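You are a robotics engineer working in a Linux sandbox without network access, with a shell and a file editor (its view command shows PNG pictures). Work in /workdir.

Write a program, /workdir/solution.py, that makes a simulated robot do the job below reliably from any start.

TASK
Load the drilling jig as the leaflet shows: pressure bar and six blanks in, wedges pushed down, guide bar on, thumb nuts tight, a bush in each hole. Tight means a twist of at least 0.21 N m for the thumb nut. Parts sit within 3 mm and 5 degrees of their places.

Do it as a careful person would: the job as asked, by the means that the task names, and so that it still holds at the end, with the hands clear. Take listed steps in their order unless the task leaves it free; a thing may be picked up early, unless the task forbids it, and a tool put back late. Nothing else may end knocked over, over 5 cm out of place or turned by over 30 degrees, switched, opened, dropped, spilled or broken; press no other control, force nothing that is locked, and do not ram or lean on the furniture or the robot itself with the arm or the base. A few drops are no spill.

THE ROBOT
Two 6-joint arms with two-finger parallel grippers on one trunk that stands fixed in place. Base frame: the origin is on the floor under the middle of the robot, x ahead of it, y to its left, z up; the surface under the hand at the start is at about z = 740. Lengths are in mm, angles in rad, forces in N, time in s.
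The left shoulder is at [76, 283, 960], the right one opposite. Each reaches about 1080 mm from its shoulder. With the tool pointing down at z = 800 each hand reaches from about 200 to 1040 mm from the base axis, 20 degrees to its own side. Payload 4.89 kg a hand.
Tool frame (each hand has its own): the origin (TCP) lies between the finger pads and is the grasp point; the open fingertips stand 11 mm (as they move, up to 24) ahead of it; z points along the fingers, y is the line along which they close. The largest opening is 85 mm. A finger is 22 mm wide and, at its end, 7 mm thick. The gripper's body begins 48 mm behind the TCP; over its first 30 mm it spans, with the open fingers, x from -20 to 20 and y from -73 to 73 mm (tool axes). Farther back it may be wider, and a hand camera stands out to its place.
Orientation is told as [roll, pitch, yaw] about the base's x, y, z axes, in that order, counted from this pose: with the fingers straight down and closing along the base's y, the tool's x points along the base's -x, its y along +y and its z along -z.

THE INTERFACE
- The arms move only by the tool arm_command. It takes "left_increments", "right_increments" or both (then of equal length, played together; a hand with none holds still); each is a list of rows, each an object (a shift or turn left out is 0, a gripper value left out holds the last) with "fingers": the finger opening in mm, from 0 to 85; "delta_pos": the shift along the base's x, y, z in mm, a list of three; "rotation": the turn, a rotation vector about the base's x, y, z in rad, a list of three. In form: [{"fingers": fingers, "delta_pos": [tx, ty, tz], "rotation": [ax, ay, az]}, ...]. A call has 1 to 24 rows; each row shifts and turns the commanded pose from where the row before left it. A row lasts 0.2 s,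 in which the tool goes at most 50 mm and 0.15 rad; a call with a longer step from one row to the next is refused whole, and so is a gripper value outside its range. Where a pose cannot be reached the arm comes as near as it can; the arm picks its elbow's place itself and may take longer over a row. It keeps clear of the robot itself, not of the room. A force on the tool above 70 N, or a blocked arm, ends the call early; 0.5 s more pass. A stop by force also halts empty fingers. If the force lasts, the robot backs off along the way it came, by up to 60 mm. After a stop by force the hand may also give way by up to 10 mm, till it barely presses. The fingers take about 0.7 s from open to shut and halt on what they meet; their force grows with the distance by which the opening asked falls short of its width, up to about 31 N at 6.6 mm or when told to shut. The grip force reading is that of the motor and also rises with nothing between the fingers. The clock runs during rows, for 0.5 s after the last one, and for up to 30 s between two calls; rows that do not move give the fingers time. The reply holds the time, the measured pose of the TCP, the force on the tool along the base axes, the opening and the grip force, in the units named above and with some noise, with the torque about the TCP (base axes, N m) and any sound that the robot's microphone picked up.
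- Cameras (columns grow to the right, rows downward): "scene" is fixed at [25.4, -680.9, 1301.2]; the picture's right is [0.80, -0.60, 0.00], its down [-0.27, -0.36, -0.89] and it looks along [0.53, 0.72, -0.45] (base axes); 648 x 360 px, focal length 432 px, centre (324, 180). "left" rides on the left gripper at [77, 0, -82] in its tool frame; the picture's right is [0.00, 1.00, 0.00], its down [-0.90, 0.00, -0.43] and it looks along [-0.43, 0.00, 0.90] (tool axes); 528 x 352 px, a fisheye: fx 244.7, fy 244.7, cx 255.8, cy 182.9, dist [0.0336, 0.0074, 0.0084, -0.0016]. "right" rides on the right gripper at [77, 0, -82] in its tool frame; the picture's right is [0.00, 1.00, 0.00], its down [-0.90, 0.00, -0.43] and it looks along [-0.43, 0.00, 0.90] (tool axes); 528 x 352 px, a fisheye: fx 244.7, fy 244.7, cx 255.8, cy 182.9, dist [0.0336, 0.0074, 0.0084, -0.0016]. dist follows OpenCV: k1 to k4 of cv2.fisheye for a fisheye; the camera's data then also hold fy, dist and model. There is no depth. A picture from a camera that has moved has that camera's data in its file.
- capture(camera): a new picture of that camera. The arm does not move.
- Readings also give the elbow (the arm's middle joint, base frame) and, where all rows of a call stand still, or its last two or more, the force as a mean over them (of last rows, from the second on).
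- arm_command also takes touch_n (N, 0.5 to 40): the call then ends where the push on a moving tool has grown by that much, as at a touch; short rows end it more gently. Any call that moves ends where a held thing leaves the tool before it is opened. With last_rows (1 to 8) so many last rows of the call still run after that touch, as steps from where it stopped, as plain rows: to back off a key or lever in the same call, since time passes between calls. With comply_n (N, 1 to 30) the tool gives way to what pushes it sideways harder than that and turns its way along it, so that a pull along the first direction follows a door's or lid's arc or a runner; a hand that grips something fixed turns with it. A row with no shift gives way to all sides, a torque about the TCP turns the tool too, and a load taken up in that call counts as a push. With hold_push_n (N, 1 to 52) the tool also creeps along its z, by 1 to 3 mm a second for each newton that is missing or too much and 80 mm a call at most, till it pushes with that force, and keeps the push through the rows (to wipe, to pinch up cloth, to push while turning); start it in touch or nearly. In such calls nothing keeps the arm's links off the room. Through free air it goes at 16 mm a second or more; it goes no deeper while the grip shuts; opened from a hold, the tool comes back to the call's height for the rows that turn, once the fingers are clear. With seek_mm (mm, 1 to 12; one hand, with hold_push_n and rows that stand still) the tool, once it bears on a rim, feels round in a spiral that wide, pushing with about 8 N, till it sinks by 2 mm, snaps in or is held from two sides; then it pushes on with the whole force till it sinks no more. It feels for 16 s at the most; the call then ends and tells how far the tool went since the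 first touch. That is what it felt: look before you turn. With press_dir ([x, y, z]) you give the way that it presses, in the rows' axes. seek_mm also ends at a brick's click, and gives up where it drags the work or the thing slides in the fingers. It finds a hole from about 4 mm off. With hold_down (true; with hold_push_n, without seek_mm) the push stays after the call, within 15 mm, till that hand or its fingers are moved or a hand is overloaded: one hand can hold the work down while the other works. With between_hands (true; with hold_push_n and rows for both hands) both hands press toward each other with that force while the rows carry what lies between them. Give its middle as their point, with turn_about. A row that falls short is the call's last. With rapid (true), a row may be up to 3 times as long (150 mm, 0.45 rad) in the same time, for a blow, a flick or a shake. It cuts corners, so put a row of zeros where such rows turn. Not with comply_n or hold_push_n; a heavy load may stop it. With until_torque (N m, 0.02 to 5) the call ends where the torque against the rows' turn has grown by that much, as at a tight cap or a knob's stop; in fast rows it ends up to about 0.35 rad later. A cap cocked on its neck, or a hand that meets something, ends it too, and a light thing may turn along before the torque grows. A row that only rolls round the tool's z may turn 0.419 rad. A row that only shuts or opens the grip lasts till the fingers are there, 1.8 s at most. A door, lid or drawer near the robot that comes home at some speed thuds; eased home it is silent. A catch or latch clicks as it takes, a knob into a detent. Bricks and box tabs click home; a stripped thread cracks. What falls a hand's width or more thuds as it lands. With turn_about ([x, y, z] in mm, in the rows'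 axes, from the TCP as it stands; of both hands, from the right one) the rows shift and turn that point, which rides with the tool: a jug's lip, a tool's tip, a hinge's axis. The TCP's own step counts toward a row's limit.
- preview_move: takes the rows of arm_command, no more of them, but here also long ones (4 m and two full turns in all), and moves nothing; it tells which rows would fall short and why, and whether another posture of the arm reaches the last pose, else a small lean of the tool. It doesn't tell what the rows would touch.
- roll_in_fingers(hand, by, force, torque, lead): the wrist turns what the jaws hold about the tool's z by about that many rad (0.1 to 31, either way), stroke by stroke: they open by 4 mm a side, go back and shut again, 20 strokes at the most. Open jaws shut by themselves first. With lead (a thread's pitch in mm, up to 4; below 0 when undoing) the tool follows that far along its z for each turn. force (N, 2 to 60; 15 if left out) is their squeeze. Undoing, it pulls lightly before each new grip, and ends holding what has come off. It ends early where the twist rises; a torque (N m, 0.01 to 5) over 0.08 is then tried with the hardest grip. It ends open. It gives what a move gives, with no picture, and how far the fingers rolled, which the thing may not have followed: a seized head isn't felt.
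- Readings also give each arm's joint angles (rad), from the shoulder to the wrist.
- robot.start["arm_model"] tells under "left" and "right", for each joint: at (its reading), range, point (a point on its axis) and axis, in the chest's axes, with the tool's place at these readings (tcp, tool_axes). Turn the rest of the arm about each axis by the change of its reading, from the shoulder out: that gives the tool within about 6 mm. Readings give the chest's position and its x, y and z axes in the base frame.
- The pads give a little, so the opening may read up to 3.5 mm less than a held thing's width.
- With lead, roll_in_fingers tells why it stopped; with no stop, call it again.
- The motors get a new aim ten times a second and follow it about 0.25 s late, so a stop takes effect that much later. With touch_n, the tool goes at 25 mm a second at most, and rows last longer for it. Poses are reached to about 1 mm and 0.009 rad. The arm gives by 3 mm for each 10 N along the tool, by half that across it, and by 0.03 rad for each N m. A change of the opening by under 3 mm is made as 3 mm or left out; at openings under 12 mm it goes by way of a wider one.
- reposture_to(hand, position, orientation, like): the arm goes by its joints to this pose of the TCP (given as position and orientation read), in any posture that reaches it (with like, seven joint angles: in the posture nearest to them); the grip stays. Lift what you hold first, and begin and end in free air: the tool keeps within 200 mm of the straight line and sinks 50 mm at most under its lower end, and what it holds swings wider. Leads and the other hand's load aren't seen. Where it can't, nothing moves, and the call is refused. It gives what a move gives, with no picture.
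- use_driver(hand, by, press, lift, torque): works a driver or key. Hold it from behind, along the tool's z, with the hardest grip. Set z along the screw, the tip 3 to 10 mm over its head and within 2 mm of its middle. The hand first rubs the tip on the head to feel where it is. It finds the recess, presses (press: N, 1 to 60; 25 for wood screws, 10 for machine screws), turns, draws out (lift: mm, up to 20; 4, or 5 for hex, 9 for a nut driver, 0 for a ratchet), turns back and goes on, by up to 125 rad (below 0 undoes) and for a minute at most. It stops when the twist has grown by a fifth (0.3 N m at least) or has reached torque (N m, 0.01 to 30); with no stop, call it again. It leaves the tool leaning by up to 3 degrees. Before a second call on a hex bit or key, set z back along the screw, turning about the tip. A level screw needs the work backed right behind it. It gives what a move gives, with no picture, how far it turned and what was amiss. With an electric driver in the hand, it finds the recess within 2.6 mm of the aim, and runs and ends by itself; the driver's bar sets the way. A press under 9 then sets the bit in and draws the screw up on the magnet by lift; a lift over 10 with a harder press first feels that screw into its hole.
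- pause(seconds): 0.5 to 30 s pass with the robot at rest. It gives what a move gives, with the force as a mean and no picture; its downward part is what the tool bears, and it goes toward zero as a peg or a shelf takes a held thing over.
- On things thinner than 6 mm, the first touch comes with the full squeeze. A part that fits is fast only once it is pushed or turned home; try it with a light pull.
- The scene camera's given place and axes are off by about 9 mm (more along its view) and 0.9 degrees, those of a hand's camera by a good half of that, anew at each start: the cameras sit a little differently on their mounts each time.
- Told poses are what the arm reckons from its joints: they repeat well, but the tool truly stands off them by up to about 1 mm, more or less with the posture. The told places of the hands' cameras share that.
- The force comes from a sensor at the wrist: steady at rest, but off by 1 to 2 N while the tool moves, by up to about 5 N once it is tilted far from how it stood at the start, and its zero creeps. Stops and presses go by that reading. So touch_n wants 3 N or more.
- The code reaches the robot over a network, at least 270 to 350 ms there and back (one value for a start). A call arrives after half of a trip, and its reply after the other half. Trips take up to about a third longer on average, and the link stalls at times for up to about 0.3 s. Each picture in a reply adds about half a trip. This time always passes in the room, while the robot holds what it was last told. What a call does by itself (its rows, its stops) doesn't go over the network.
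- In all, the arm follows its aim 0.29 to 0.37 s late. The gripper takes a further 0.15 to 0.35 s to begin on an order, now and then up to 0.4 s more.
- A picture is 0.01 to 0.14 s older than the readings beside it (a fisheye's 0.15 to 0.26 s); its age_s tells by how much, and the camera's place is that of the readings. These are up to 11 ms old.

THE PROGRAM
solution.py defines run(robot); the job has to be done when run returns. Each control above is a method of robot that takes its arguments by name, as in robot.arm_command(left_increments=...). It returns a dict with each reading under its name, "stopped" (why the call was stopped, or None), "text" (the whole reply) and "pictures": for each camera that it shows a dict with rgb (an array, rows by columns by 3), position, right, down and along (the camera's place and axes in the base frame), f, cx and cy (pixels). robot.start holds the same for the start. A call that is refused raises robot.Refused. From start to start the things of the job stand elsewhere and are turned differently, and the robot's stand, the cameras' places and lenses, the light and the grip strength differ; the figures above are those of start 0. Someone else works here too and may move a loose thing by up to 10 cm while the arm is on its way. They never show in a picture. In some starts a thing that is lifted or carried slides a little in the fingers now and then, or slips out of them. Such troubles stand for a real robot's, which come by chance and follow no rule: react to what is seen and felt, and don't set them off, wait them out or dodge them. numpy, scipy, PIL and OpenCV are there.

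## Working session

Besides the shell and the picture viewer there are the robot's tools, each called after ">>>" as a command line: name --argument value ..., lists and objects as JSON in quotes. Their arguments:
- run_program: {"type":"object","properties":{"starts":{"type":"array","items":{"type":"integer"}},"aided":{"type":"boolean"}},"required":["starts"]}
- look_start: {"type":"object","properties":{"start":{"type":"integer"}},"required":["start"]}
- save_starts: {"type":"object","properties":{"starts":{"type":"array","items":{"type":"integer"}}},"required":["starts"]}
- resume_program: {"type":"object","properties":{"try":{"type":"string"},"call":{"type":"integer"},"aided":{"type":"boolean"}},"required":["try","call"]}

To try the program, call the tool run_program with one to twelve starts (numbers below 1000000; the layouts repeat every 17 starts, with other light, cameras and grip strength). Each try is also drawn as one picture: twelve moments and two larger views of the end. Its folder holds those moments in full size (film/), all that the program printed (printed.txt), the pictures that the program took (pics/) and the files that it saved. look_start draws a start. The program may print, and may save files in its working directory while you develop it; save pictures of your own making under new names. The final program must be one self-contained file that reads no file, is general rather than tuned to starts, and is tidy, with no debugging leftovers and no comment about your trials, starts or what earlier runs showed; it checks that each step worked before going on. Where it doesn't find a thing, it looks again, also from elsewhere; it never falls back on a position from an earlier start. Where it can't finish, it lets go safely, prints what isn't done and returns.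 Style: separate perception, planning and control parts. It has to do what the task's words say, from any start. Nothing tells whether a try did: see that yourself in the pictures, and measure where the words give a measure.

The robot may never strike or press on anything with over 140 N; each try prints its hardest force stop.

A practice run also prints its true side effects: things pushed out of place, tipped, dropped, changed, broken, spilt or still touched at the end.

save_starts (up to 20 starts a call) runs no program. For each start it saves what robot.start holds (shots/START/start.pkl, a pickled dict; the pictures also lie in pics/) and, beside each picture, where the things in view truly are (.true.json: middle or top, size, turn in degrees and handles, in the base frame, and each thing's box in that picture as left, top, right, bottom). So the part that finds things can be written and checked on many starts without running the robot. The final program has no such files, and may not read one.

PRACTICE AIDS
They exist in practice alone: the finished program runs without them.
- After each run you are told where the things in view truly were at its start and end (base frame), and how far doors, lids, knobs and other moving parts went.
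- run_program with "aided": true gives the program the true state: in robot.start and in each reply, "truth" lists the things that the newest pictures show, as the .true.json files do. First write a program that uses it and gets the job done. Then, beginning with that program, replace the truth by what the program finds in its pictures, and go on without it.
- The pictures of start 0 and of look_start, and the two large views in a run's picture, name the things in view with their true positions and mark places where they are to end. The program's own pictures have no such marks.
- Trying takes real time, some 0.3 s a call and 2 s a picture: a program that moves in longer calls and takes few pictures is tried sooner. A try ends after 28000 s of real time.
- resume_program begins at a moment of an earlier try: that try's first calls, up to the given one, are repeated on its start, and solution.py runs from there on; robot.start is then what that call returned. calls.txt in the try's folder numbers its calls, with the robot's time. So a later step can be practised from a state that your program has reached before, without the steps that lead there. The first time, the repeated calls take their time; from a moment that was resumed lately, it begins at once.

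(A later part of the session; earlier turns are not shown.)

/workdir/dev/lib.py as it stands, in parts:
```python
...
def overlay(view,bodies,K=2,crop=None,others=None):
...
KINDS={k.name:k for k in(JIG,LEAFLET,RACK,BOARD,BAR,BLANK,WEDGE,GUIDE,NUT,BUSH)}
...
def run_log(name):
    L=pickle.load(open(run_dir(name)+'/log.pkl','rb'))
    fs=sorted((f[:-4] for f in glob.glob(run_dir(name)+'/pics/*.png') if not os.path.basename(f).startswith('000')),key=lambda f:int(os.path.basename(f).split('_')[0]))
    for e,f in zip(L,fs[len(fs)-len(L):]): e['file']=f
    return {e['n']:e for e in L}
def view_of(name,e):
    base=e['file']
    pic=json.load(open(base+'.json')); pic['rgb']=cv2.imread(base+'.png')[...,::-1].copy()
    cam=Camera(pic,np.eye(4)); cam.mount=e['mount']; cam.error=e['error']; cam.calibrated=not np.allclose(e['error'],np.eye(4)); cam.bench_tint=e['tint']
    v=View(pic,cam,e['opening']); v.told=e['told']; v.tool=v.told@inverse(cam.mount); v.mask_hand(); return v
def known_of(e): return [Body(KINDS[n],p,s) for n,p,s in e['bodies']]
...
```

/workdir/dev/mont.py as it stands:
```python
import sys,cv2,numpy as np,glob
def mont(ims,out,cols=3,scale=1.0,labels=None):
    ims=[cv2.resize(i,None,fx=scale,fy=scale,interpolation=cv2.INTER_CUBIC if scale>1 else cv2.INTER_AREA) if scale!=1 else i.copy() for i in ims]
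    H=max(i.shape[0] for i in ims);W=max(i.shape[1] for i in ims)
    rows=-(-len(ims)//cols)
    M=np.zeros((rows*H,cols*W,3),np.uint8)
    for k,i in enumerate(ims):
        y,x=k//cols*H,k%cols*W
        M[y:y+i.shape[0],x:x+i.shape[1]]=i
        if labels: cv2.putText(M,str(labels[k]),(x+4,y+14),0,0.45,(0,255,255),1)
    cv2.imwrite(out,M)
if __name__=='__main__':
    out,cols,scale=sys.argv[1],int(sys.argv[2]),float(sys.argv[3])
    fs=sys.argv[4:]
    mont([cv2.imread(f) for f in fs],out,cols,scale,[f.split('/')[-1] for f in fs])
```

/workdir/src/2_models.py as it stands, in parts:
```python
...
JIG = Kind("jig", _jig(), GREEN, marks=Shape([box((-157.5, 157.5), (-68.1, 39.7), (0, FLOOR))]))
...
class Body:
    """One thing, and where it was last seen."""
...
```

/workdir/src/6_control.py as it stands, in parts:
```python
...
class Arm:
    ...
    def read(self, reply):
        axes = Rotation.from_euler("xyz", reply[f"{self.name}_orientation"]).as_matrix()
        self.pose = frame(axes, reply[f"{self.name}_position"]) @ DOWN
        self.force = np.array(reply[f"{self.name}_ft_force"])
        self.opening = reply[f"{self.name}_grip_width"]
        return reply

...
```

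>>> run_program --starts '[35,36,37,38]' --aided true

```text
start 35: the program ran to its end; ended at 1294 s after 530 calls; force stops 0; side effects: none; picture: runs/022_start35/film.png
truly, at the start (base frame, mm): pressure bar middle [596.0, -21.0, 765.0], turned -91.0 degrees; guide bar middle [509.0, -52.0, 748.0], turned 99.0 degrees; slat blank middle [507.0, 229.0, 806.0], turned -70.0 degrees; slat blank middle [552.0, 246.0, 806.0], turned -70.0 degrees; slat blank middle [597.0, 262.0, 806.0], turned -70.0 degrees; slat blank middle [642.0, 279.0, 806.0], turned -70.0 degrees; slat blank middle [616.0, 210.0, 806.0], turned -70.0 degrees; slat blank middle [661.0, 227.0, 806.0], turned -70.0 degrees; clamping wedge middle [526.0, 176.0, 786.0], turned -70.0 degrees; clamping wedge middle [571.0, 193.0, 786.0], turned -70.0 degrees; drill bush middle [604.0, -229.0, 753.0], turned -17.0 degrees; drill bush middle [823.0, -454.0, 753.0], turned -144.0 degrees; drill bush middle [804.0, -253.0, 748.0], turned -116.0 degrees; drill bush middle [494.0, -315.0, 753.0], turned 61.0 degrees; drill bush middle [839.0, 41.0, 753.0], turned -21.0 degrees; drill bush middle [546.0, -333.0, 753.0], turned -94.0 degrees
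truly, at the end (base frame, mm): pressure bar middle [716.0, -30.0, 786.0], turned -90.0 degrees; guide bar middle [509.0, -52.0, 748.0], turned 99.0 degrees; slat blank middle [738.0, 21.0, 820.0], turned -90.0 degrees; slat blank middle [738.0, -115.0, 820.0], turned -90.0 degrees; slat blank middle [738.0, -47.0, 820.0], turned -90.0 degrees; slat blank middle [738.0, 55.0, 820.0], turned -90.0 degrees; slat blank middle [738.0, -13.0, 820.0], turned -90.0 degrees; slat blank middle [738.0, -81.0, 820.0], turned -90.0 degrees; clamping wedge middle [703.0, 21.0, 811.0], turned -90.0 degrees; clamping wedge middle [703.0, -81.0, 810.0], turned -90.0 degrees; drill bush middle [604.0, -229.0, 753.0], turned -17.0 degrees; drill bush middle [823.0, -454.0, 753.0], turned -144.0 degrees; drill bush middle [804.0, -253.0, 748.0], turned -116.0 degrees; drill bush middle [494.0, -315.0, 753.0], turned 61.0 degrees; drill bush middle [546.0, -333.0, 753.0], turned -94.0 degrees; thumb nut middle [549.0, -246.0, 750.0], turned 35.0 degrees
 665s]    fit1 wedge 0.29 d[-2.5 -1.9  0. ] r[-0.  -0.3 -0. ] err[-417.8  -65.9  -64.1] tilt0
[277 670s]    lower touched=False rest[ 0.5 -0.4  0.7] rot[ 0.   0.1 -0.3] F[1.9 1.2 1.3] w39.2
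trying again: the right hand does not hold the wedge as it should
[288 698s] found wedge []
[306 735s] found wedge ['0.52 [ 288.3 -144.9] z0.1']
[314 762s] found wedge []
[332 798s] found wedge ['0.51 [ 288.2 -147.1] z0.1']
[332 798s] PLAN wedge -51 right DOWN from [ 288.2 -147.1  745.9] cost 1.8 0.2 0.1 yaw -91>-90 slant 0>0 open 39 35
[335 813s]    fit1 wedge 0.36 d[-2.9 -3.2  0. ] r[0.  0.8 0. ] err[-417.7  -69.3  -64.1] tilt0
[337 818s]    lower touched=False rest[ 0.3 -0.4  0.2] rot[-0.   0.1 -0.2] F[-0.8  0.1  1.2] w38.9
trying again: the right hand does not hold the wedge as it should
[348 845s] found wedge []
[366 881s] found wedge ['0.52 [ 287.6 -145.1] z0.1']
[374 908s] found wedge []
[392 945s] found wedge ['0.53 [ 288.  -147.2] z0.1']
[392 945s] PLAN wedge -51 right DOWN from [ 288.  -147.2  745.9] cost 1.8 0.2 0.1 yaw -92>-90 slant 0>0 open 39 35
[395 960s]    fit1 wedge 0.37 d[-2.7 -3.1  0. ] r[-0.   1.1  0.1] err[-417.7  -69.3  -64.1] tilt0
[397 965s]    lower touched=False rest[0.2 0.2 0.3] rot[ 0.   0.1 -0.2] F[-1.   0.3  0.7] w38.9
trying again: the right hand does not hold the wedge as it should
[408 991s] found wedge []
[426 1028s] found wedge ['0.53 [ 288.4 -144.7] z0.1']
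[434 1055s] found wedge []
[452 1092s] found wedge ['0.54 [ 287.9 -147.5] z0.1']
[452 1092s] PLAN wedge -51 right DOWN from [ 287.9 -147.5  745.9] cost 1.8 0.2 0.1 yaw -91>-90 slant 0>0 open 39 35
[455 1107s]    fit1 wedge 0.37 d[-2.6 -2.2  0. ] r[0.  0.6 0. ] err[-417.8  -68.8  -64.1] tilt0
[457 1112s]    lower touched=False rest[0.2 0.9 0.1] rot[-0.   0.  -0.1] F[-0.4  0.   0.9] w38.9
trying again: the right hand does not hold the wedge as it should
[468 1139s] found wedge []
[486 1175s] found wedge ['0.53 [ 287.6 -144.5] z0.1']
[494 1202s] found wedge []
[512 1238s] found wedge ['0.52 [ 287.7 -147.6] z0.1']
[512 1238s] PLAN wedge -51 right DOWN from [ 287.7 -147.6  745.9] cost 1.8 0.2 0.1 yaw -91>-90 slant 0>0 open 39 35
[515 1254s]    fit1 wedge 0.37 d[-2.7 -3.7  0. ] r[0.  0.5 0. ] err[-418.   -70.3  -64.1] tilt0
[517 1258s]    lower touched=False rest[-0.3  0.1  0.1] rot[-0.   0.   0.2] F[-0.5 -0.2  0.3] w38.9
trying again: the right hand does not hold the wedge as it should
[528 1285s] found wedge []
giving up: the wedge could not be put in
[530 1294s] end; cpu 145 seated 8

start 36: the program ran to its end; ended at 662 s after 285 calls; force stops 0; side effects: none; picture: runs/022_start36/film.png
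truly, at the start (base frame, mm): pressure bar middle [542.0, -80.0, 765.0], turned 41.0 degrees; guide bar middle [628.0, -287.0, 748.0], turned 178.0 degrees; slat blank middle [536.0, 120.0, 806.0], turned -61.0 degrees; slat blank middle [578.0, 143.0, 806.0], turned -61.0 degrees; slat blank middle [620.0, 167.0, 806.0], turned -61.0 degrees; slat blank middle [661.0, 190.0, 806.0], turned -61.0 degrees; slat blank middle [647.0, 118.0, 806.0], turned -61.0 degrees; slat blank middle [689.0, 141.0, 806.0], turned -61.0 degrees; clamping wedge middle [563.0, 71.0, 786.0], turned -61.0 degrees; clamping wedge middle [605.0, 94.0, 786.0], turned -61.0 degrees; drill bush middle [518.0, -218.0, 753.0], turned 158.0 degrees; drill bush middle [420.0, -360.0, 753.0], turned 153.0 degrees; drill bush middle [806.0, -524.0, 753.0], turned 44.0 degrees; drill bush middle [846.0, -206.0, 753.0], turned 27.0 degrees; drill bush middle [564.0, -392.0, 753.0], turned 63.0 degrees; drill bush middle [550.0, -463.0, 753.0], turned 161.0 degrees
truly, at the end (base frame, mm): pressure bar middle [400.0, -61.0, 765.0], turned 45.0 degrees; guide bar middle [628.0, -287.0, 748.0], turned 178.0 degrees; slat blank middle [536.0, 120.0, 806.0], turned -61.0 degrees; slat blank middle [578.0, 143.0, 806.0], turned -61.0 degrees; slat blank middle [620.0, 167.0, 806.0], turned -61.0 degrees; slat blank middle [661.0, 190.0, 806.0], turned -61.0 degrees; slat blank middle [647.0, 118.0, 806.0], turned -61.0 degrees; slat blank middle [689.0, 141.0, 806.0], turned -61.0 degrees; clamping wedge middle [563.0, 71.0, 786.0], turned -61.0 degrees; clamping wedge middle [605.0, 94.0, 786.0], turned -61.0 degrees; drill bush middle [518.0, -218.0, 753.0], turned 158.0 degrees; drill bush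 middle [420.0, -360.0, 753.0], turned 153.0 degrees; drill bush middle [806.0, -524.0, 753.0], turned 44.0 degrees; drill bush middle [846.0, -206.0, 753.0], turned 27.0 degrees; drill bush middle [564.0, -392.0, 753.0], turned 63.0 degrees; drill bush middle [550.0, -463.0, 753.0], turned 161.0 degrees
-0.2 -1.9] tilt3
[238 569s]    jig 0.10 [737.7 -75.2 736.5] -90.3
[240 573s]    lower touched=True rest[ 0.1  0.1 55.7] rot[-0.3  2.3 -0.8] F[-0.1  0.2 -0.6] w17.9
[242 575s]    held pressure bar 0.81 w17.9 d[-0.   0.1  0.4] r[ 0.  -0.1 -0.1] err[ 0.2  0.1 -2.3] tilt3
[242 575s]    jig 0.09 [737.4 -76.  736.3] -90.3
[244 579s]    lower touched=True rest[ 0.3 -0.1 55.4] rot[-0.5  2.3 -1. ] F[ 0.   0.6 -1. ] w17.9
[246 581s]    held pressure bar 0.82 w17.9 d[0.  0.  0.1] r[ 0.  -0.1 -0. ] err[-0.2 -0.1 -1.9] tilt3
[246 581s]    jig 0.14 [738.4 -75.7 736.3] -90.3
[248 585s]    lower touched=True rest[-0.2 -0.5 55. ] rot[-0.4  2.5 -1. ] F[-0.3  0.4 -1.1] w17.9
[250 587s]    held pressure bar 0.82 w17.9 d[-0.   0.   0.1] r[ 0.  -0.1 -0. ] err[ 0.  -0.7 -2.1] tilt3
[250 587s]    jig 0.09 [737.5 -76.  736.3] -90.3
[252 592s]    lower touched=True rest[ 0.7  0.3 53.9] rot[-0.6  2.5 -1.1] F[ 1.3  0.7 -0.4] w17.9
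[254 594s]    held pressure bar 0.81 w17.9 d[ 0.1 -0.   0. ] r[-0. -0.  0.] err[-0.1 -0.1 -1.8] tilt3
[254 594s]    jig 0.21 [734.6 -74.5 736.9] -90.5
[256 598s]    lower touched=True rest[ 0.   0.6 54.1] rot[-0.   2.6 -0.8] F[-0.4  0.6 -1.1] w17.9
[258 600s]    held pressure bar 0.80 w17.9 d[-0.1 -0.1  0.2] r[-0.  -0.1 -0. ] err[ 0.1 -0.5 -2.9] tilt3
[258 600s]    jig 0.10 [737.3 -76.3 736.3] -90.3
[260 604s]    lower touched=True rest[ 0.2  0.4 54.6] rot[-0.7  2.6 -1. ] F[ 0.2  0.6 -1. ] w17.9
[262 606s]    held pressure bar 0.82 w17.9 d[-0.  0. -0.] r[ 0.  -0.1 -0. ] err[ 0.2 -0.1 -2.5] tilt3
[262 606s]    jig 0.09 [737.4 -75.8 736.4] -90.3
[264 610s]    lower touched=True rest[-0.   0.3 54. ] rot[-0.4  2.8 -1. ] F[-0.3  0.  -0.8] w17.9
trying again: the pressure bar does not go in
[267 617s]    held pressure bar 0.84 w17.9 d[-0.2 -0.2 -1.7] r[-0.   0.6  0.1] err[ 0.3 -0.3 -0.6] tilt3
[269 623s]    lower touched=True rest[-0.2 -0.1  2.5] rot[ 0.1  0.  -0. ] F[-0.4  0.5 -0.7] w17.9
[271 628s] PLAN pressure bar 0 right DOWN from [400.  -60.  766.5] cost 0.0 0.1 0.1 yaw 89>45 slant 3>0 open 32 28
[273 631s]    fit1 pressure bar 0.74 d[-1.5  0.2  0. ] r[-0.  0.  0.] err[-0.5  0.2  1.5] tilt0
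[275 636s]    lower touched=False rest[ 0.   0.5 -0.1] rot[-0.1 -0.1 -0.1] F[-0.7  0.3  0.6] w32.4
[279 644s]    held pressure bar 0.81 w17.9 d[0.2 0.5 0.8] r[ 0.1 -0.6  0.2] err[0.8 0.2 0.3] tilt1
[281 650s]    lower touched=True rest[0.2 0.1 4.8] rot[ 0.1 -0.1 -0.1] F[-0.6 -0.1  0.5] w17.9
giving up: the pressure bar could not be put in
[285 661s] end; cpu 77 seated 0

start 37: the program ran to its end; ended at 1319 s after 402 calls; force stops 0; side effects: none; picture: runs/022_start37/film.png
truly, at the start (base frame, mm): pressure bar middle [473.0, -11.0, 765.0], turned -89.0 degrees; guide bar middle [623.0, -198.0, 748.0], turned -1.0 degrees; slat blank middle [440.0, 230.0, 806.0], turned -68.0 degrees; slat blank middle [485.0, 249.0, 806.0], turned -68.0 degrees; slat blank middle [529.0, 267.0, 806.0], turned -68.0 degrees; slat blank middle [573.0, 285.0, 806.0], turned -68.0 degrees; slat blank middle [550.0, 215.0, 806.0], turned -68.0 degrees; slat blank middle [595.0, 233.0, 806.0], turned -68.0 degrees; clamping wedge middle [461.0, 179.0, 786.0], turned -68.0 degrees; clamping wedge middle [506.0, 197.0, 786.0], turned -68.0 degrees; drill bush middle [550.0, -333.0, 753.0], turned 105.0 degrees; drill bush middle [446.0, -310.0, 753.0], turned -7.0 degrees; drill bush middle [385.0, -202.0, 753.0], turned -1.0 degrees; drill bush middle [894.0, -354.0, 753.0], turned 4.0 degrees; drill bush middle [769.0, -147.0, 753.0], turned -76.0 degrees; drill bush middle [428.0, -86.0, 753.0], turned -123.0 degrees
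truly, at the end (base frame, mm): pressure bar middle [617.0, 19.0, 785.0], turned -90.0 degrees; guide bar middle [639.0, 19.0, 888.0], turned 90.0 degrees; slat blank middle [638.0, 3.0, 820.0], turned -90.0 degrees; slat blank middle [638.0, -65.0, 820.0], turned -90.0 degrees; slat blank middle [638.0, 71.0, 820.0], turned -90.0 degrees; slat blank middle [638.0, 105.0, 820.0], turned -90.0 degrees; slat blank middle [638.0, 37.0, 820.0], turned -90.0 degrees; slat blank middle [638.0, -31.0, 820.0], turned -90.0 degrees; clamping wedge middle [603.0, -31.0, 806.0], turned -90.0 degrees; clamping wedge middle [603.0, 71.0, 806.0], turned -90.0 degrees; drill bush middle [550.0, -333.0, 753.0], turned 105.0 degrees; drill bush middle [446.0, -310.0, 753.0], turned -7.0 degrees; drill bush middle [638.0, 105.0, 894.0], turned 45.0 degrees; drill bush middle [894.0, -354.0, 753.0], turned 4.0 degrees; drill bush middle [769.0, -147.0, 753.0], turned -76.0 degrees; drill bush middle [439.0, -20.0, 753.0], turned -107.0 degrees
[340 1178s] PLAN bush -51 right DOWN from [440.  -20.  753.3] cost 0.0 0.1 0.1 yaw 30>30 slant 3>0 open 32 28
[342 1182s]    fit1 bush 0.63 d[-0.1  0.1  0. ] r[0. 0. 0.] err[-0.1  0.1  0.3] tilt0
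[344 1188s]    lower touched=False rest[ 0.4 -0.2  0.2] rot[ 0.  -0.1 -0. ] F[0.  0.3 0. ] w32.3
[348 1194s]    held bush 0.61 w17.9 d[-0.1 -0.1  0.2] r[ 0.1 -0.6 -0. ] err[0.3 0.9 0.2] tilt3
[350 1200s]    lower touched=True rest[ 0.1 -0.1  4.6] rot[-0.2 -0.1 -0. ] F[ 0.1  0.1 -0.2] w17.9
[352 1205s] PLAN bush -51 right DOWN from [440. -20. 753.] cost 0.0 0.1 0.1 yaw 30>30 slant 0>0 open 32 28
[354 1209s]    fit1 bush 0.63 d[-1.  -1.1  0. ] r[0. 0. 0.] err[-0.  -0.1  0. ] tilt0
[356 1214s]    lower touched=False rest[-0.1  0.1 -0.1] rot[-0.1  0.1 -0. ] F[ 0.   0.2 -0.2] w32.3
[360 1221s]    held bush 0.63 w17.9 d[-0.9  0.   0.6] r[ 0.  -1.6  0. ] err[ 1.1  0.8 -0.5] tilt0
[362 1227s]    lower touched=True rest[-0.5 -0.   3.3] rot[ 0.2 -0.1 -0. ] F[ 0.4 -0.2  0.3] w17.9
[364 1232s] PLAN bush -51 right DOWN from [440. -20. 753.] cost 0.0 0.1 0.1 yaw 30>30 slant 0>0 open 32 28
[366 1236s]    fit1 bush 0.63 d[-1.4 -0.6  0. ] r[0. 0. 0.] err[0.6 0.4 0. ] tilt0
[368 1241s]    lower touched=False rest[-0.1 -0.2 -0.3] rot[ 0.  -0.1  0. ] F[0.5 0.  0.2] w32.3
[372 1248s]    held bush 0.63 w17.9 d[-0.2  0.   0.8] r[-0.  -1.6 -0. ] err[ 0.9  0.5 -0.3] tilt0
[374 1254s]    lower touched=True rest[-0.2  0.1  3.5] rot[ 0.2 -0.1  0. ] F[0.4 0.2 0.4] w17.9
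[376 1258s] PLAN bush -51 right DOWN from [440. -20. 753.] cost 0.0 0.1 0.1 yaw 30>30 slant 0>0 open 32 28
[378 1262s]    fit1 bush 0.62 d[-1.1 -0.1  0. ] r[0. 0. 0.] err[-0.1  0.9  0. ] tilt0
[380 1268s]    lower touched=False rest[ 0.5 -0.  -0.4] rot[-0.1 -0.2  0. ] F[-0.3  0.2 -0.2] w32.3
[384 1274s]    held bush 0.61 w17.9 d[-0.6  0.   0.5] r[ 0.  -1.7  0. ] err[ 0.8  0.8 -0.7] tilt0
[386 1280s]    lower touched=True rest[ 0.1 -0.4  3.3] rot[ 0.1 -0.1  0. ] F[0.4 0.5 0.5] w17.9
[388 1285s] PLAN bush -51 right DOWN from [440. -20. 753.] cost 0.0 0.1 0.1 yaw 30>30 slant 0>0 open 32 28
[390 1289s]    fit1 bush 0.62 d[-1.  -0.7  0. ] r[0. 0. 0.] err[0.  0.3 0. ] tilt0
[392 1294s]    lower touched=False rest[ 0.4 -0.  -0.3] rot[-0.2  0.   0. ] F[-0.1  0.2  0.1] w32.3
[396 1300s]    held bush 0.60 w17.9 d[-0.5  0.   0.7] r[-0.1 -1.6 -0. ] err[ 1.   0.3 -0.7] tilt0
[398 1306s]    lower touched=True rest[0.5 0.3 3.5] rot[-0.   0.1 -0.1] F[0.4 0.  0.4] w17.9
giving up: the bush could not be put in
[402 1319s] end; cpu 98 seated 13

start 38: the program ran to its end; ended at 510 s after 202 calls; force stops 0; side effects: none; picture: runs/022_start38/film.png
truly, at the start (base frame, mm): pressure bar middle [437.0, -106.0, 765.0], turned 178.0 degrees; guide bar middle [628.0, -240.0, 748.0], turned 0.0 degrees; slat blank middle [430.0, 261.0, 806.0], turned -85.0 degrees; slat blank middle [478.0, 264.0, 806.0], turned -85.0 degrees; slat blank middle [526.0, 268.0, 806.0], turned -85.0 degrees; slat blank middle [574.0, 272.0, 806.0], turned -85.0 degrees; slat blank middle [530.0, 213.0, 806.0], turned -85.0 degrees; slat blank middle [578.0, 216.0, 806.0], turned -85.0 degrees; clamping wedge middle [435.0, 205.0, 786.0], turned -85.0 degrees; clamping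 wedge middle [482.0, 209.0, 786.0], turned -85.0 degrees; drill bush middle [888.0, -325.0, 753.0], turned -24.0 degrees; drill bush middle [776.0, -189.0, 753.0], turned 153.0 degrees; drill bush middle [733.0, -149.0, 753.0], turned 138.0 degrees; drill bush middle [570.0, -404.0, 753.0], turned 79.0 degrees; drill bush middle [716.0, -22.0, 753.0], turned 136.0 degrees; drill bush middle [343.0, -254.0, 753.0], turned -73.0 degrees
truly, at the end (base frame, mm): pressure bar middle [617.0, -30.0, 785.0], turned -90.0 degrees; guide bar middle [628.0, -240.0, 748.0], turned 0.0 degrees; slat blank middle [638.0, -81.0, 820.0], turned -90.0 degrees; slat blank middle [638.0, -115.0, 820.0], turned -90.0 degrees; slat blank middle [638.0, -13.0, 820.0], turned -90.0 degrees; slat blank middle [638.0, 55.0, 820.0], turned -90.0 degrees; slat blank middle [638.0, 21.0, 820.0], turned -90.0 degrees; slat blank middle [638.0, -47.0, 820.0], turned -90.0 degrees; clamping wedge middle [603.0, 21.0, 806.0], turned -90.0 degrees; clamping wedge middle [603.0, -81.0, 805.0], turned -90.0 degrees; drill bush middle [888.0, -325.0, 753.0], turned -24.0 degrees; drill bush middle [776.0, -189.0, 753.0], turned 153.0 degrees; drill bush middle [733.0, -149.0, 753.0], turned 138.0 degrees; drill bush middle [570.0, -404.0, 753.0], turned 79.0 degrees; drill bush middle [343.0, -254.0, 753.0], turned -73.0 degrees; thumb nut middle [517.0, -444.0, 750.0], turned 23.0 degrees
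8] rot[ 0.1 -0.2  0. ] F[ 0.  -1.   1.1] w22.8
[147 374s]    jig 0.58 [638.  -29.9 740.1] -90.2
[147 374s]    fit1 blank 0.74 d[-0.3 -0.2 -0.2] r[-0.2  0.1  0. ] err[-0.1 -0.7 -1.2] tilt0
[147 374s] PLAN blank -85 left seat from [573.8 271.9 806. ] cost 0.0 0.2 0.2 yaw -85>-90 slant 0>0 open 37 33
[150 381s]    fit1 blank 0.42 d[-0.3  0.1 -0.1] r[-0.  -0.   0.1] err[-0.4  0.  -0.1] tilt0
[152 386s]    lower touched=False rest[ 0.5 -0.8  0.3] rot[ 0.2  0.1 -0. ] F[-0.8  0.4  0.2] w36.9
[156 395s]    held blank 0.74 w22.8 d[-1.   0.  -0.3] r[ 0.2 -0.3  0. ] err[ 0.3 -1.6 -0.4] tilt0
[156 395s]    jig 0.53 [638.1 -30.7 740.4] -90.1
[158 403s]    lower touched=True rest[ 0.2 -0.   1.8] rot[-0.2 -0.2 -0.1] F[0.  0.5 0.3] w22.8
[161 407s]    jig 0.52 [638.1 -29.9 740.4] -90.1
[161 407s]    fit1 blank 0.73 d[ 0.2 -0.4 -0.1] r[-0.2  0.3  0. ] err[-0.2 -0.5 -0.9] tilt0
[161 407s] PLAN wedge 51 left seat from [482.9 208.9 786. ] cost 0.0 0.1 0.7 yaw 5>-0 slant 0>0 open 39 35
[164 416s]    fit1 wedge 0.72 d[-0.6 -0.2  0. ] r[-0.   0.  -0.1] err[ 0.3 -0.3  0. ] tilt0
[166 420s]    lower touched=False rest[-0.4  0.4 -0. ] rot[-0.1  0.1  0.3] F[-0.3  0.3 -0.2] w38.7
[170 429s]    held wedge 0.56 w24.9 d[-0.3 -0.1  0.1] r[ 0.1 -0.9 -0. ] err[ 0.2 -0.8  0.6] tilt0
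[170 429s]    jig 0.63 [638.2 -30.6 740. ] -90.0
[172 435s]    lower touched=True rest[ 0.3 -0.3 17. ] rot[ 0.1 -0.3 -0.1] F[ 0.7  0.4 -1.1] w24.9
[175 439s]    jig 0.59 [637.7 -30.5 740. ] -90.0
[175 439s]    fit1 wedge 0.35 d[ 0.   0.3 -0.1] r[0.1 0.2 0. ] err[ 0.1 -0.4  0. ] tilt1
[175 439s] PLAN wedge -51 left seat from [435.1 205.  786. ] cost 0.0 0.1 0.7 yaw 5>-0 slant 0>0 open 39 35
[177 444s]    fit1 wedge 0.66 d[-0.8 -0.1  0. ] r[-0.  -0.  -0.1] err[-0.6 -0.2  0. ] tilt0
[179 449s]    lower touched=False rest[-0.5 -0.3 -0. ] rot[-0.1 -0.3 -0. ] F[-0.4  0.1  0.1] w38.7
[183 457s]    held wedge 0.58 w24.9 d[-0.5  0.1  0.3] r[-0.  -1.1  0. ] err[ 1.1 -0.5 -0.2] tilt0
[183 457s]    jig 0.60 [638.  -30.4 739.9] -90.1
[185 464s]    lower touched=True rest[ 1.  -0.2 14.5] rot[0.  0.  0.1] F[ 2.2  0.5 -0.1] w24.9
[188 468s]    jig 0.57 [637.8 -30.4 740.1] -90.1
[188 468s]    fit1 wedge 0.05 d[ 0.1  0.7 -0. ] r[ 0.   0.3 -0. ] err[-0.2  0.2  6.7] tilt2
[197 490s]    fit3 wedge 0.26 d[-1.2  0.9 -0.7] r[-1.1  0.2 -0.1] err[-1.6  0.3  6. ] tilt2
[200 502s]    lower touched=False rest[ 0.  -0.6 15.4] rot[-0.2 -0.4  0.2] F[-4.5  4.  33.6] w0.0
giving up: the wedge does not bear a push
[202 510s] end; cpu 74 seated 9
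```

```bash
cd /workdir; echo 35; grep -n "PLAN wedge" runs/022_start35/printed.txt | head -1; sed -n '/PLAN wedge 51/,$p' runs/022_start35/printed.txt | head -32 | cut -c1-170; echo 36; head -32 runs/022_start36/printed.txt | cut -c1-170
```

```text
35
74:[144 374s] PLAN wedge 51 left seat from [571.4 193.3 786. ] cost 0.0 0.1 0.6 yaw 20>-0 slant 0>0 open 39 35
[144 374s] PLAN wedge 51 left seat from [571.4 193.3 786. ] cost 0.0 0.1 0.6 yaw 20>-0 slant 0>0 open 39 35
[147 382s]    fit1 wedge 0.65 d[-0.3 -0.1  0.1] r[-0.  -0.   0.1] err[0.2 0.1 0.1] tilt0
[149 387s]    lower touched=False rest[ 0.3  0.4 -0. ] rot[-0.1  0.  -0.2] F[0.2 0.  0.7] w38.9
[153 396s]    held wedge 0.56 w24.8 d[ 1.   0.1 -1. ] r[-0.   4.4  0. ] err[-4.   0.5  2.1] tilt1
[153 396s]    jig 0.58 [737.8 -30.3 740.4] -90.0
[155 400s]    lower touched=True rest[-0.3  0.1 47.6] rot[0.3 0.1 0.1] F[0.3 0.1 1.4] w24.8
[157 402s]    held wedge 0.52 w24.8 d[-0.5  0.1  0.5] r[-0.1 -0.7  0. ] err[-3.1  0.2  0.9] tilt4
[157 402s]    jig 0.58 [737.9 -30.2 740.2] -89.9
[159 406s]    lower touched=True rest[ 0.1 -0.  47.3] rot[0.1 0.1 0. ] F[0.6 0.1 1.2] w24.8
[161 408s]    held wedge 0.54 w24.8 d[-0.7 -0.1  0.7] r[ 0.1 -0.6 -0. ] err[-1.9  0.6  0.3] tilt3
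[161 408s]    jig 0.58 [737.8 -30.3 740. ] -90.0
[163 412s]    lower touched=True rest[ 0.4 -0.5 47.1] rot[-0.2  0.2  0.1] F[ 0.5 -0.2  0.6] w24.8
[165 414s]    held wedge 0.57 w24.8 d[ 1.5  0.3 -1.5] r[-0.3  3.4  0. ] err[-5.   0.9  1.6] tilt3
[165 414s]    jig 0.57 [738.3 -30.2 740.2] -89.9
[167 418s]    lower touched=True rest[ 0.2  0.1 48.1] rot[ 0.1 -0.1 -0. ] F[0.3 0.2 1. ] w24.8
[169 420s]    held wedge 0.49 w24.8 d[ 0.7  0.1 -0.8] r[-0.1 -0.1  0. ] err[-6.5  0.7  2.2] tilt6
[169 420s]    jig 0.57 [738.  -30.3 740.3] -89.9
[171 425s]    lower touched=True rest[ 0.3  0.1 48.5] rot[ 0.2 -0.2 -0. ] F[ 0.8 -0.2  1.1] w24.8
[173 427s]    held wedge 0.48 w24.8 d[ 0.7  0.2 -0.8] r[-0.1  0.3  0. ] err[-7.9  1.2  3.2] tilt6
[173 427s]    jig 0.58 [738.  -30.2 740.3] -90.0
[175 431s]    lower touched=True rest[ 0.4 -0.1 49. ] rot[ 0.3  0.1 -0. ] F[0.4 0.3 0.8] w24.8
[177 433s]    held wedge 0.48 w24.8 d[ 0.1  0.1 -0.3] r[-0.  -0.7 -0. ] err[-7.1  1.6  2.5] tilt6
[177 433s]    jig 0.57 [738.  -30.4 739.9] -90.0
[179 437s]    lower touched=True rest[-0.2  0.4 50. ] rot[0.1 0.1 0. ] F[0.4 0.  0.8] w24.8
[181 439s]    held wedge 0.50 w24.8 d[-0.4 -0.   0.2] r[ 0.  -0.9 -0. ] err[-6.1  1.3  2.6] tilt6
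[181 439s]    jig 0.58 [737.8 -30.2 740.1] -90.0
[183 443s]    lower touched=True rest[-0.2  0.5 49.6] rot[-0.1 -0.1  0. ] F[0.  0.  1.7] w24.8
trying again: the wedge does not go in
[186 449s]    held wedge 0.73 w24.8 d[-1.7 -0.4  1.1] r[ 0.3 -6.1 -0.1] err[-1.4  1.   2. ] tilt5
[188 455s]    lower touched=True rest[0.2 0.1 5.7] rot[ 0.1 -0.1  0.2] F[0.  0.2 1. ] w24.8
[190 459s] PLAN wedge 51 right seat from [ 400. -100.  780.] cost 0.0 0.1 0.5 yaw 0>0 slant 0>0 open 39 35
[193 470s]    fit1 wedge 0.85 d[ 0.9 -0.7  0. ] r[-0.  0.  0.] err[0.9 0.3 0. ] tilt0
36
[18 35s] fixture jig 0.50 [745.2 -77.5 733. ] -89.9
[18 35s] fixture leaflet 0.72 [900.4 -73.9 737.1] 0.1
[30 66s] calibrated 5 0.59 [737.3 -80.8 740.2] -90.1 mount [-0.6 -2.6  0.9] [6.2 1.3 0.9]
[45 103s] calibrated 6 0.58 [738.6 -80.8 739.6] -90.0 mount [-1.5 -3.5 -9.9] [-1.  -4.5  0.8]
[45 103s] fixture rack 0.59 [612.5 130.  740. ] 119.2
[45 103s] racked ['b0.51', 'b0.52', 'w0.50', 'w0.54', 'b0.43', 'b0.49', 'b0.55', 'b0.56']
[45 103s] fixture bush board 0.68 [ 753.2 -385.8  740. ] -0.1
[45 103s] found pressure bar ['0.76 [541.5 -80.6] z1.0']
[45 103s] found guide bar ['0.79 [ 628.4 -287.6] z1.0']
[45 103s] found thumb nut ['0.46 [ 858. -413.] z1.0', '0.44 [ 702.2 -531. ] z1.0']
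[45 103s] found bush ['0.61 [ 517.4 -218.3] z1.0', '0.60 [ 549.8 -462.6] z1.0', '0.59 [ 420.1 -360.6] z1.0', '0.57 [ 563.9 -392.3] z1.0', '0.56 [ 845.5 -206.5] z1.0', '0.
[45 103s] PLAN pressure bar 0 right seat from [541.5 -80.6 765. ] cost 0.0 0.1 0.5 yaw 41>90 slant 0>0 open 32 28
[48 141s]    fit1 pressure bar 0.78 d[0.7 1.3 0. ] r[ 0.   0.  -0.1] err[0.2 0.8 0. ] tilt0
[50 146s]    lower touched=False rest[-0.1 -0.1  0.3] rot[ 0.1  0.1 -0. ] F[-0.2  0.6  0.3] w32.4
[54 155s]    held pressure bar 0.75 w17.9 d[0.1 0.4 1.8] r[ 0.1 -1.2  0.2] err[-0.1  0.7 -1. ] tilt0
[54 155s]    jig 0.56 [738.1 -80.5 739.4] -90.0
[56 161s]    lower touched=True rest[-0.   0.4 27.6] rot[-0.4 -0.1  0. ] F[-0.3  0.5 -1.3] w17.9
[58 164s]    held pressure bar 0.74 w17.9 d[-0.   0.1 -0.4] r[ 0.   0.2 -0. ] err[-0.1  0.6 -0.6] tilt2
[58 164s]    jig 0.54 [737.9 -80.3 739.3] -90.0
[60 170s]    lower touched=True rest[ 0.3  0.1 26.9] rot[-0.1 -0.1  0.1] F[ 0.2  0.6 -1.3] w17.9
[62 173s]    held pressure bar 0.70 w17.9 d[-0.3  0.  -1.1] r[0.  1.1 0. ] err[-0.   1.   0.2] tilt4
[62 173s]    jig 0.56 [737.8 -80.5 739.3] -90.0
[64 179s]    lower touched=True rest[ 0.2 -0.  24.9] rot[-0.2 -0.1  0. ] F[ 0.2  0.7 -1.7] w17.9
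[66 182s]    held pressure bar 0.71 w17.9 d[-0.7  0.1 -2.5] r[ 0.   1.9 -0. ] err[-0.2  2.   2.8] tilt6
[66 182s]    jig 0.57 [738.  -80.5 739.3] -90.0
[68 188s]    lower touched=True rest[ 0.3 -0.1 27.8] rot[-0.5 -0.1  0.1] F[ 0.1  0.5 -1.4] w17.9
[70 190s]    held pressure bar 0.67 w17.9 d[-0.2  0.  -0.5] r[0.  1.1 0. ] err[0.  2.4 4. ] tilt6
[70 190s]    jig 0.53 [737.8 -80.4 739.4] -90.0
[72 196s]    lower touched=True rest[-0.5 -0.2 26. ] rot[-0.1 -0.  -0. ] F[ 0.   1.  -1.4] w17.9
[74 199s]    held pressure bar 0.70 w17.9 d[-0.6 -0.  -0.5] r[-0.   1.2 -0. ] err[0.1 3.3 3.7] tilt7
[74 199s]    jig 0.56 [737.9 -80.3 739.3] -90.0
[76 205s]    lower touched=True rest[ 0.3  0.2 25.3] rot[-0.   0.  -0.1] F[ 0.   0.7 -1.5] w17.9
```

```bash
cd /workdir; sed -n '/PLAN wedge -51/,$p' runs/022_start37/printed.txt | head -120 | cut -c1-170
```

```text
[165 432s] PLAN wedge -51 left seat from [505.9 197.1 786. ] cost 0.0 0.1 0.5 yaw 22>0 slant 0>0 open 39 35
[167 436s]    fit1 wedge 0.66 d[-0.1 -0.6  0.1] r[-0.  -0.   0.1] err[-0.2 -0.5  0.1] tilt0
[169 442s]    lower touched=False rest[-0.3 -0.  -0.2] rot[ 0.1  0.  -0.2] F[0.4 0.4 0.6] w38.7
[173 449s]    held wedge 0.46 w24.8 d[-0.1 -0.   0.5] r[ 0.  -0.9  0. ] err[ 0.9  0.1 -0.3] tilt0
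[173 449s]    jig 0.51 [638.4  20.  739.7] -90.0
[175 457s]    lower touched=True rest[0.8 0.  7.8] rot[0.  0.  0.2] F[ 1.2  0.3 -0.7] w24.8
[178 461s]    jig 0.49 [638.3  20.1 739.7] -90.0
[178 461s]    fit1 wedge 0.16 d[-2.2 -0.2 -0.3] r[-0.4 -0.2  0. ] err[-2.3 -0.1  4.2] tilt0
[187 485s]    fit3 wedge 0.37 d[-0.4 -0.2 -2. ] r[-0.6 -0.   0.1] err[-0.6 -0.1  2.6] tilt0
[189 494s]    lower touched=True rest[-0.  -0.9 29.2] rot[ 0.  0. -0.] F[-1.   0.3  1.4] w0.0
[191 496s]    jig 0.48 [638.1  19.8 739.9] -90.0
[191 496s]    fit1 wedge 0.19 d[-0.5 -0.1 -0.1] r[-0.1 -0.1 -0. ] err[-0.7 -0.3  1. ] tilt1
[199 518s]    fit3 wedge 0.41 d[-0.4  0.1 -0.6] r[ 0.   0.1 -0.1] err[-0.6 -0.   0.4] tilt1
[201 526s]    lower touched=True rest[-0.4 -0.4 27.2] rot[ 0.1  0.1 -0.2] F[-1.2  0.3  2. ] w0.0
[203 528s]    jig 0.49 [638.3  20.  739.9] -90.0
[203 528s]    fit1 wedge 0.16 d[-0.8 -0.1 -0.1] r[-0.1 -0.1 -0. ] err[-1.3 -0.3  2.7] tilt1
[211 550s]    fit3 wedge 0.43 d[ 0.2  0.1 -1.7] r[-0.4 -0.  -0. ] err[-0.3 -0.1  1.1] tilt1
[213 558s]    lower touched=True rest[ 0.3 -1.2 29.5] rot[0.  0.1 0. ] F[-0.6  0.2  2.5] w0.0
[215 560s]    jig 0.50 [637.9  19.9 740. ] -90.0
[215 560s]    fit1 wedge 0.16 d[-0.3 -0.2 -0. ] r[-0.1 -0.2  0. ] err[-1.1 -0.1  0.5] tilt1
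[223 582s]    fit3 wedge 0.42 d[ 0.  -0.4 -0.4] r[-0.1 -0.1  0. ] err[-0.8 -0.3  0.1] tilt1
[225 590s]    lower touched=True rest[-0.4 -0.4 28.7] rot[ 0.1  0.1 -0.1] F[-0.6  0.6  2.1] w0.0
[227 593s]    jig 0.50 [638.1  20.1 739.7] -90.1
[227 593s]    fit1 wedge 0.17 d[-0.2 -0.2  0. ] r[-0.  -0.1  0. ] err[-0.7 -0.2  0.9] tilt1
[235 614s]    fit3 wedge 0.44 d[ 0.2 -0.2 -0.5] r[ 0.2 -0.1 -0. ] err[-0.2 -0.2  0.3] tilt1
[235 614s] PLAN guide bar 0 right seat from [ 623.5 -198.3  748. ] cost 1.4 0.3 0.3 yaw -1>90 slant 0>0 open 44 40
[238 625s]    fit1 guide bar 0.94 d[ 0.2 -0.1  0. ] r[0.  0.  0.1] err[ 0.7 -0.4  0. ] tilt0
[240 630s]    lower touched=False rest[ 0.1 -0.2  0.4] rot[0.  0.1 0.3] F[-0.1  0.   0.2] w44.0
[244 640s]    held guide bar 0.75 w30.1 d[-0.1  0.  -0.1] r[ 0.  -0.2  0.2] err[-0.6  0.7 -0.2] tilt0
[244 640s]    jig 0.33 [637.8  19.8 739.7] -90.0
[246 646s]    lower touched=True rest[ 0.7 -0.6  3.3] rot[ 0.2 -0.1 -0.1] F[ 0.2  0.2 -1.6] w30.1
[249 651s]    jig 0.48 [637.8  20.2 739.6] -90.1
[249 651s]    fit1 guide bar 0.90 d[-0.5 -0.2 -0. ] r[0.1 0.1 0.2] err[-0.7  0.5  0.5] tilt0
[249 651s] PLAN thumb nut -135.1 right seat from [ 603.3 -417.7  750. ] cost 0.0 0.1 0.2 yaw 4>-0 slant 0>0 open 43.7 39.7
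[251 656s]    fit1 thumb nut 0.49 d[-0.3  0.1  0. ] r[0.  0.  3.8] 
[253 662s]    lower touched=False rest[ 0.4 -0.1 -0.3] rot[0. 0. 0.] F[-0.4  0.2  0.2] w43.5
[258 674s]    held thumb nut 0.48 w29.6 d[ 0.   0.  -0.3] r[ 0.  -0.2 -0. ] 
[258 674s]    jig 0.35 [637.7  20.  739.8] -90.0
[260 678s]    lower touched=True rest[-0.1 -0.2 11.1] rot[0.  0.1 0. ] F[0.4 0.1 0.2] w29.6
[261 747s]    ! roll_in_fingers None ['fingers rolled: 17.802', 'strokes: 7']
[261 747s]    screw False z930.3 F[ 0.2  0.  -0.1] w44.5
[262 815s]    ! roll_in_fingers None ['fingers rolled: 15.708', 'strokes: 6']
[262 815s]    screw False z928.1 F[ 0.   0.1 -0.2] w44.5
[263 853s]    ! roll_in_fingers the twist at the wrist rose to the torque asked for ['fingers rolled: 4.032', 'strokes: 4']
[263 853s]    screw True z927.9 F[-0.2  0.  -0.1] w44.5
[265 856s]    jig 0.37 [638.3  19.8 739.8] -90.0
[265 856s]    fit1 thumb nut 0.56 d[0.2 0.6 0.5] r[-0.   0.  -0.6] 
[265 856s] PLAN thumb nut 135.1 right seat from [ 818.5 -380.3  750. ] cost 0.0 0.1 0.2 yaw 6>0 slant 0>0 open 43.7 39.7
[267 862s]    fit1 thumb nut 0.59 d[0.1 0.  0. ] r[0.  0.  8.2] 
[269 868s]    lower touched=False rest[ 0.7 -0.3 -0.1] rot[-0.1  0.2  0. ] F[-0.1 -0.3 -0.3] w44.5
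[273 878s]    held thumb nut 0.51 w29.6 d[ 0.4  0.  -0.4] r[ 0.  -0.1 -0. ] 
[273 878s]    jig 0.43 [637.7  19.6 740. ] -90.0
[275 882s]    lower touched=True rest[-0.5  0.4 11. ] rot[-0.1 -0.1 -0.2] F[0.1 0.1 0.3] w29.6
[276 949s]    ! roll_in_fingers None ['fingers rolled: 18.151', 'strokes: 7']
[276 949s]    screw False z929.9 F[0.1 0.1 0. ] w44.5
[277 1016s]    ! roll_in_fingers None ['fingers rolled: 15.708', 'strokes: 6']
[277 1016s]    screw False z928.2 F[-0.5  0.3 -0.2] w44.5
[278 1054s]    ! roll_in_fingers the twist at the wrist rose to the torque asked for ['fingers rolled: 4.032', 'strokes: 4']
[278 1054s]    screw True z928.0 F[ 0.3  0.3 -0.3] w44.8
[280 1056s]    jig 0.43 [638.1  19.2 740.4] -89.9
[280 1056s]    fit1 thumb nut 0.62 d[0.  0.8 0. ] r[-0.   0.2 -1.2] 
[280 1056s] PLAN bush -85 right seat from [ 385.7 -201.6  753. ] cost 0.0 0.1 0.4 yaw 15>30 slant 0>0 open 32 28
[282 1062s]    fit1 bush 0.62 d[-0.3  0.1  0. ] r[0. 0. 0.] err[0.4 0.5 0. ] tilt0
[284 1067s]    lower touched=False rest[0.2 0.5 0.3] rot[-0.3 -0.2  0.1] F[0.  0.4 0.1] w31.7
[288 1077s]    held bush 0.41 w17.6 d[0.2 0.  0.2] r[ 0.  -0.2  0. ] err[-0.3  0.1  0.4] tilt0
[288 1077s]    jig 0.34 [638.   20.  740.1] -89.9
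[290 1082s]    lower touched=True rest[ 0.4 -0.6 14.9] rot[ 0.4 -0.2 -0.2] F[ 0.1 -0.1  0.3] w17.6
[292 1087s]    lower touched=True rest[ 0.5 -0.7  3.5] rot[ 0.3 -0.2  0.1] F[-0.2 -0.4  0.4] w17.6
[295 1091s]    jig 0.36 [637.2  20.  739.6] -90.1
[295 1091s]    fit1 bush 0.74 d[0.7 0.4 0.1] r[ 0.1 -0.   0. ] err[ 0.3  0.2 -0.2] tilt0
[295 1091s] PLAN bush -51 right seat from [428.3 -85.7 753. ] cost 0.0 0.1 0.4 yaw 30>45 slant 0>0 open 32 28
[297 1097s]    fit1 bush 0.62 d[ 0.1 -0.1  0. ] r[0. 0. 0.] err[0.4 0.1 0. ] tilt0
[299 1102s]    lower touched=False rest[-0.   0.8  0.7] rot[-0.1 -0.1  0.1] F[ 0.3  0.5 -0.2] w32.3
[303 1111s]    held bush 0.38 w17.9 d[ 0.2  0.1 -0.6] r[0.  0.1 0. ] err[-0.6 -0.4  0.7] tilt1
[303 1111s]    jig 0.40 [638.8  19.9 739.8] -89.9
[305 1116s]    lower touched=True rest[ 0.4 -0.4 14.7] rot[ 0.9 -0.9 -0.1] F[ 0.7 -0.2 -2.4] w17.9
[307 1118s]    held bush 0.37 w17.9 d[ 0.2  0.  -0.2] r[ 0.  -0.2 -0. ] err[-1.4  0.2  0.6] tilt2
[307 1118s]    jig 0.35 [640.1  19.2 739.2] -90.0
[309 1122s]    lower touched=True rest[-0.  -0.8 22.2] rot[ 2.6 -2.3  0.1] F[0.1 0.4 0.7] w17.9
[311 1124s]    held bush 0.40 w17.9 d[-0.2  0.   0. ] r[ 0.  -0.6  0. ] err[-0.3  0.3  1.3] tilt3
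[311 1124s]    jig 0.12 [641.8  20.3 739.2] -89.1
[313 1129s]    lower touched=True rest[ 0.4 -0.3 22.1] rot[ 2.6 -2.3  0.1] F[0.3 0.2 0.4] w17.9
[315 1131s]    held bush 0.40 w17.9 d[-0.4 -0.   0.3] r[ 0.  -1.1  0. ] err[-0.3  0.9  0.5] tilt2
[315 1131s]    jig 0.12 [641.7  20.5 739.3] -89.0
[317 1135s]    lower touched=True rest[ 0.5  0.1 21.7] rot[ 2.6 -2.1  0.1] F[-0.2  0.9  0. ] w17.9
[319 1137s]    held bush 0.44 w17.9 d[-0.3 -0.   0.4] r[ 0.  -0.8  0. ] err[ 0.1  1.1 -0.1] tilt1
[319 1137s]    jig 0.14 [642.6  20.6 739.3] -89.0
[321 1142s]    lower touched=True rest[ 0.  -0.2 21. ] rot[ 2.6 -2.   0.1] F[0.3 0.7 0.5] w17.9
[323 1144s]    held bush 0.46 w17.9 d[ 0.1 -0.  -0.2] r[0. 0. 0.] err[0.5 0.5 0.7] tilt1
[323 1144s]    jig 0.13 [642.1  20.1 739. ] -89.2
[325 1148s]    lower touched=True rest[-0.2 -0.1 21.4] rot[ 2.6 -2.1  0.1] F[ 0.   0.3 -0.4] w17.9
[327 1150s]    held bush 0.44 w17.9 d[ 0.1  0.1 -0. ] r[0.  0.1 0. ] err[0.3 0.6 0.2] tilt1
[327 1150s]    jig 0.15 [642.6  19.5 739. ] -89.0
[329 1154s]    lower touched=True rest[ 0.5 -0.2 21.5] rot[ 2.5 -2.   0.1] F[0.3 0.6 0. ] w17.9
[331 1156s]    held bush 0.49 w17.9 d[ 0.6 -0.1  0.3] r[0.1 1.3 0. ] err[-0.1  0.   0.4] tilt1
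[331 1156s]    jig 0.13 [642.3  20.3 739.2] -89.1
[333 1161s]    lower touched=True rest[ 0.5 -0.2 21.3] rot[ 2.9 -2.1  0. ] F[-0.2  0.6  0. ] w17.9
trying again: the bush does not go in
[336 1167s]    held bush 0.62 w17.9 d[-0.5  0.  -0.6] r[ 0.1 -0.1  0. ] err[ 0.2 -0.   0.4] tilt0
[338 1173s]    lower touched=True rest[ 0.1 -0.   4. ] rot[ 0.  -0.1 -0. ] F[0.3 0.6 0. ] w17.9
[340 1178s] PLAN bush -51 right DOWN from [440.  -20.  753.3] cost 0.0 0.1 0.1 yaw 30>30 slant 3>0 open 32 28
[342 1182s]    fit1 bush 0.63 d[-0.1  0.1  0. ] r[0. 0. 0.] err[-0.1  0.1  0.3] tilt0
[344 1188s]    lower touched=False rest[ 0.4 -0.2  0.2] rot[ 0.  -0.1 -0. ] F[0.  0.3 0. ] w32.3
[348 1194s]    held bush 0.61 w17.9 d[-0.1 -0.1  0.2] r[ 0.1 -0.6 -0. ] err[0.3 0.9 0.2] tilt3
[350 1200s]    lower touched=True rest[ 0.1 -0.1  4.6] rot[-0.2 -0.1 -0. ] F[ 0.1  0.1 -0.2] w17.9
[352 1205s] PLAN bush -51 right DOWN from [440. -20. 753.] cost 0.0 0.1 0.1 yaw 30>30 slant 0>0 open 32 28
[354 1209s]    fit1 bush 0.63 d[-1.  -1.1  0. ] r[0. 0. 0.] err[-0.  -0.1  0. ] tilt0
[356 1214s]    lower touched=False rest[-0.1  0.1 -0.1] rot[-0.1  0.1 -0. ] F[ 0.   0.2 -0.2] w32.3
[360 1221s]    held bush 0.63 w17.9 d[-0.9  0.   0.6] r[ 0.  -1.6  0. ] err[ 1.1  0.8 -0.5] tilt0
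[362 1227s]    lower touched=True rest[-0.5 -0.   3.3] rot[ 0.2 -0.1 -0. ] F[ 0.4 -0.2  0.3] w17.9
[364 1232s] PLAN bush -51 right DOWN from [440. -20. 753.] cost 0.0 0.1 0.1 yaw 30>30 slant 0>0 open 32 28
[366 1236s]    fit1 bush 0.63 d[-1.4 -0.6  0. ] r[0. 0. 0.] err[0.6 0.4 0. ] tilt0
[368 1241s]    lower touched=False rest[-0.1 -0.2 -0.3] rot[ 0.  -0.1  0. ] F[0.5 0.  0.2] w32.3
[372 1248s]    held bush 0.63 w17.9 d[-0.2  0.   0.8] r[-0.  -1.6 -0. ] err[ 0.9  0.5 -0.3] tilt0
[374 1254s]    lower touched=True rest[-0.2  0.1  3.5] rot[ 0.2 -0.1  0. ] F[0.4 0.2 0.4] w17.9
[376 1258s] PLAN bush -51 right DOWN from [440. -20. 753.] cost 0.0 0.1 0.1 yaw 30>30 slant 0>0 open 32 28
[378 1262s]    fit1 bush 0.62 d[-1.1 -0.1  0. ] r[0. 0. 0.] err[-0.1  0.9  0. ] tilt0
[380 1268s]    lower touched=False rest[ 0.5 -0.  -0.4] rot[-0.1 -0.2  0. ] F[-0.3  0.2 -0.2] w32.3
[384 1274s]    held bush 0.61 w17.9 d[-0.6  0.   0.5] r[ 0.  -1.7  0. ] err[ 0.8  0.8 -0.7] tilt0
[386 1280s]    lower touched=True rest[ 0.1 -0.4  3.3] rot[ 0.1 -0.1  0. ] F[0.4 0.5 0.5] w17.9
```

```bash
cd /workdir; cat > /tmp/a.py <<'EOF'
exec(open('/workdir/dev/lib.py').read())
ims=[]
for name,n in (('022_start35',153),('022_start36',54),('022_start37',303)):
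    L=run_log(name); e=L[n]; v=view_of(name,e); k,a,b,s=e['fits'][0]; J=Body(JIG,e['fits'][1][2])
    B=Body(KINDS[k],b)
    if k=='pressure bar': ims+=[overlay(v,[],1),overlay(v,[B,J],1)]
    else: ims+= [overlay(v,[],4,(B.middle,66)),overlay(v,[B,J],4,(B.middle,66),known_of(e)+[B])]
mont(ims,'/tmp/o.png',2)
EOF
python3 /tmp/a.py && echo ok
```

```text
ok
```

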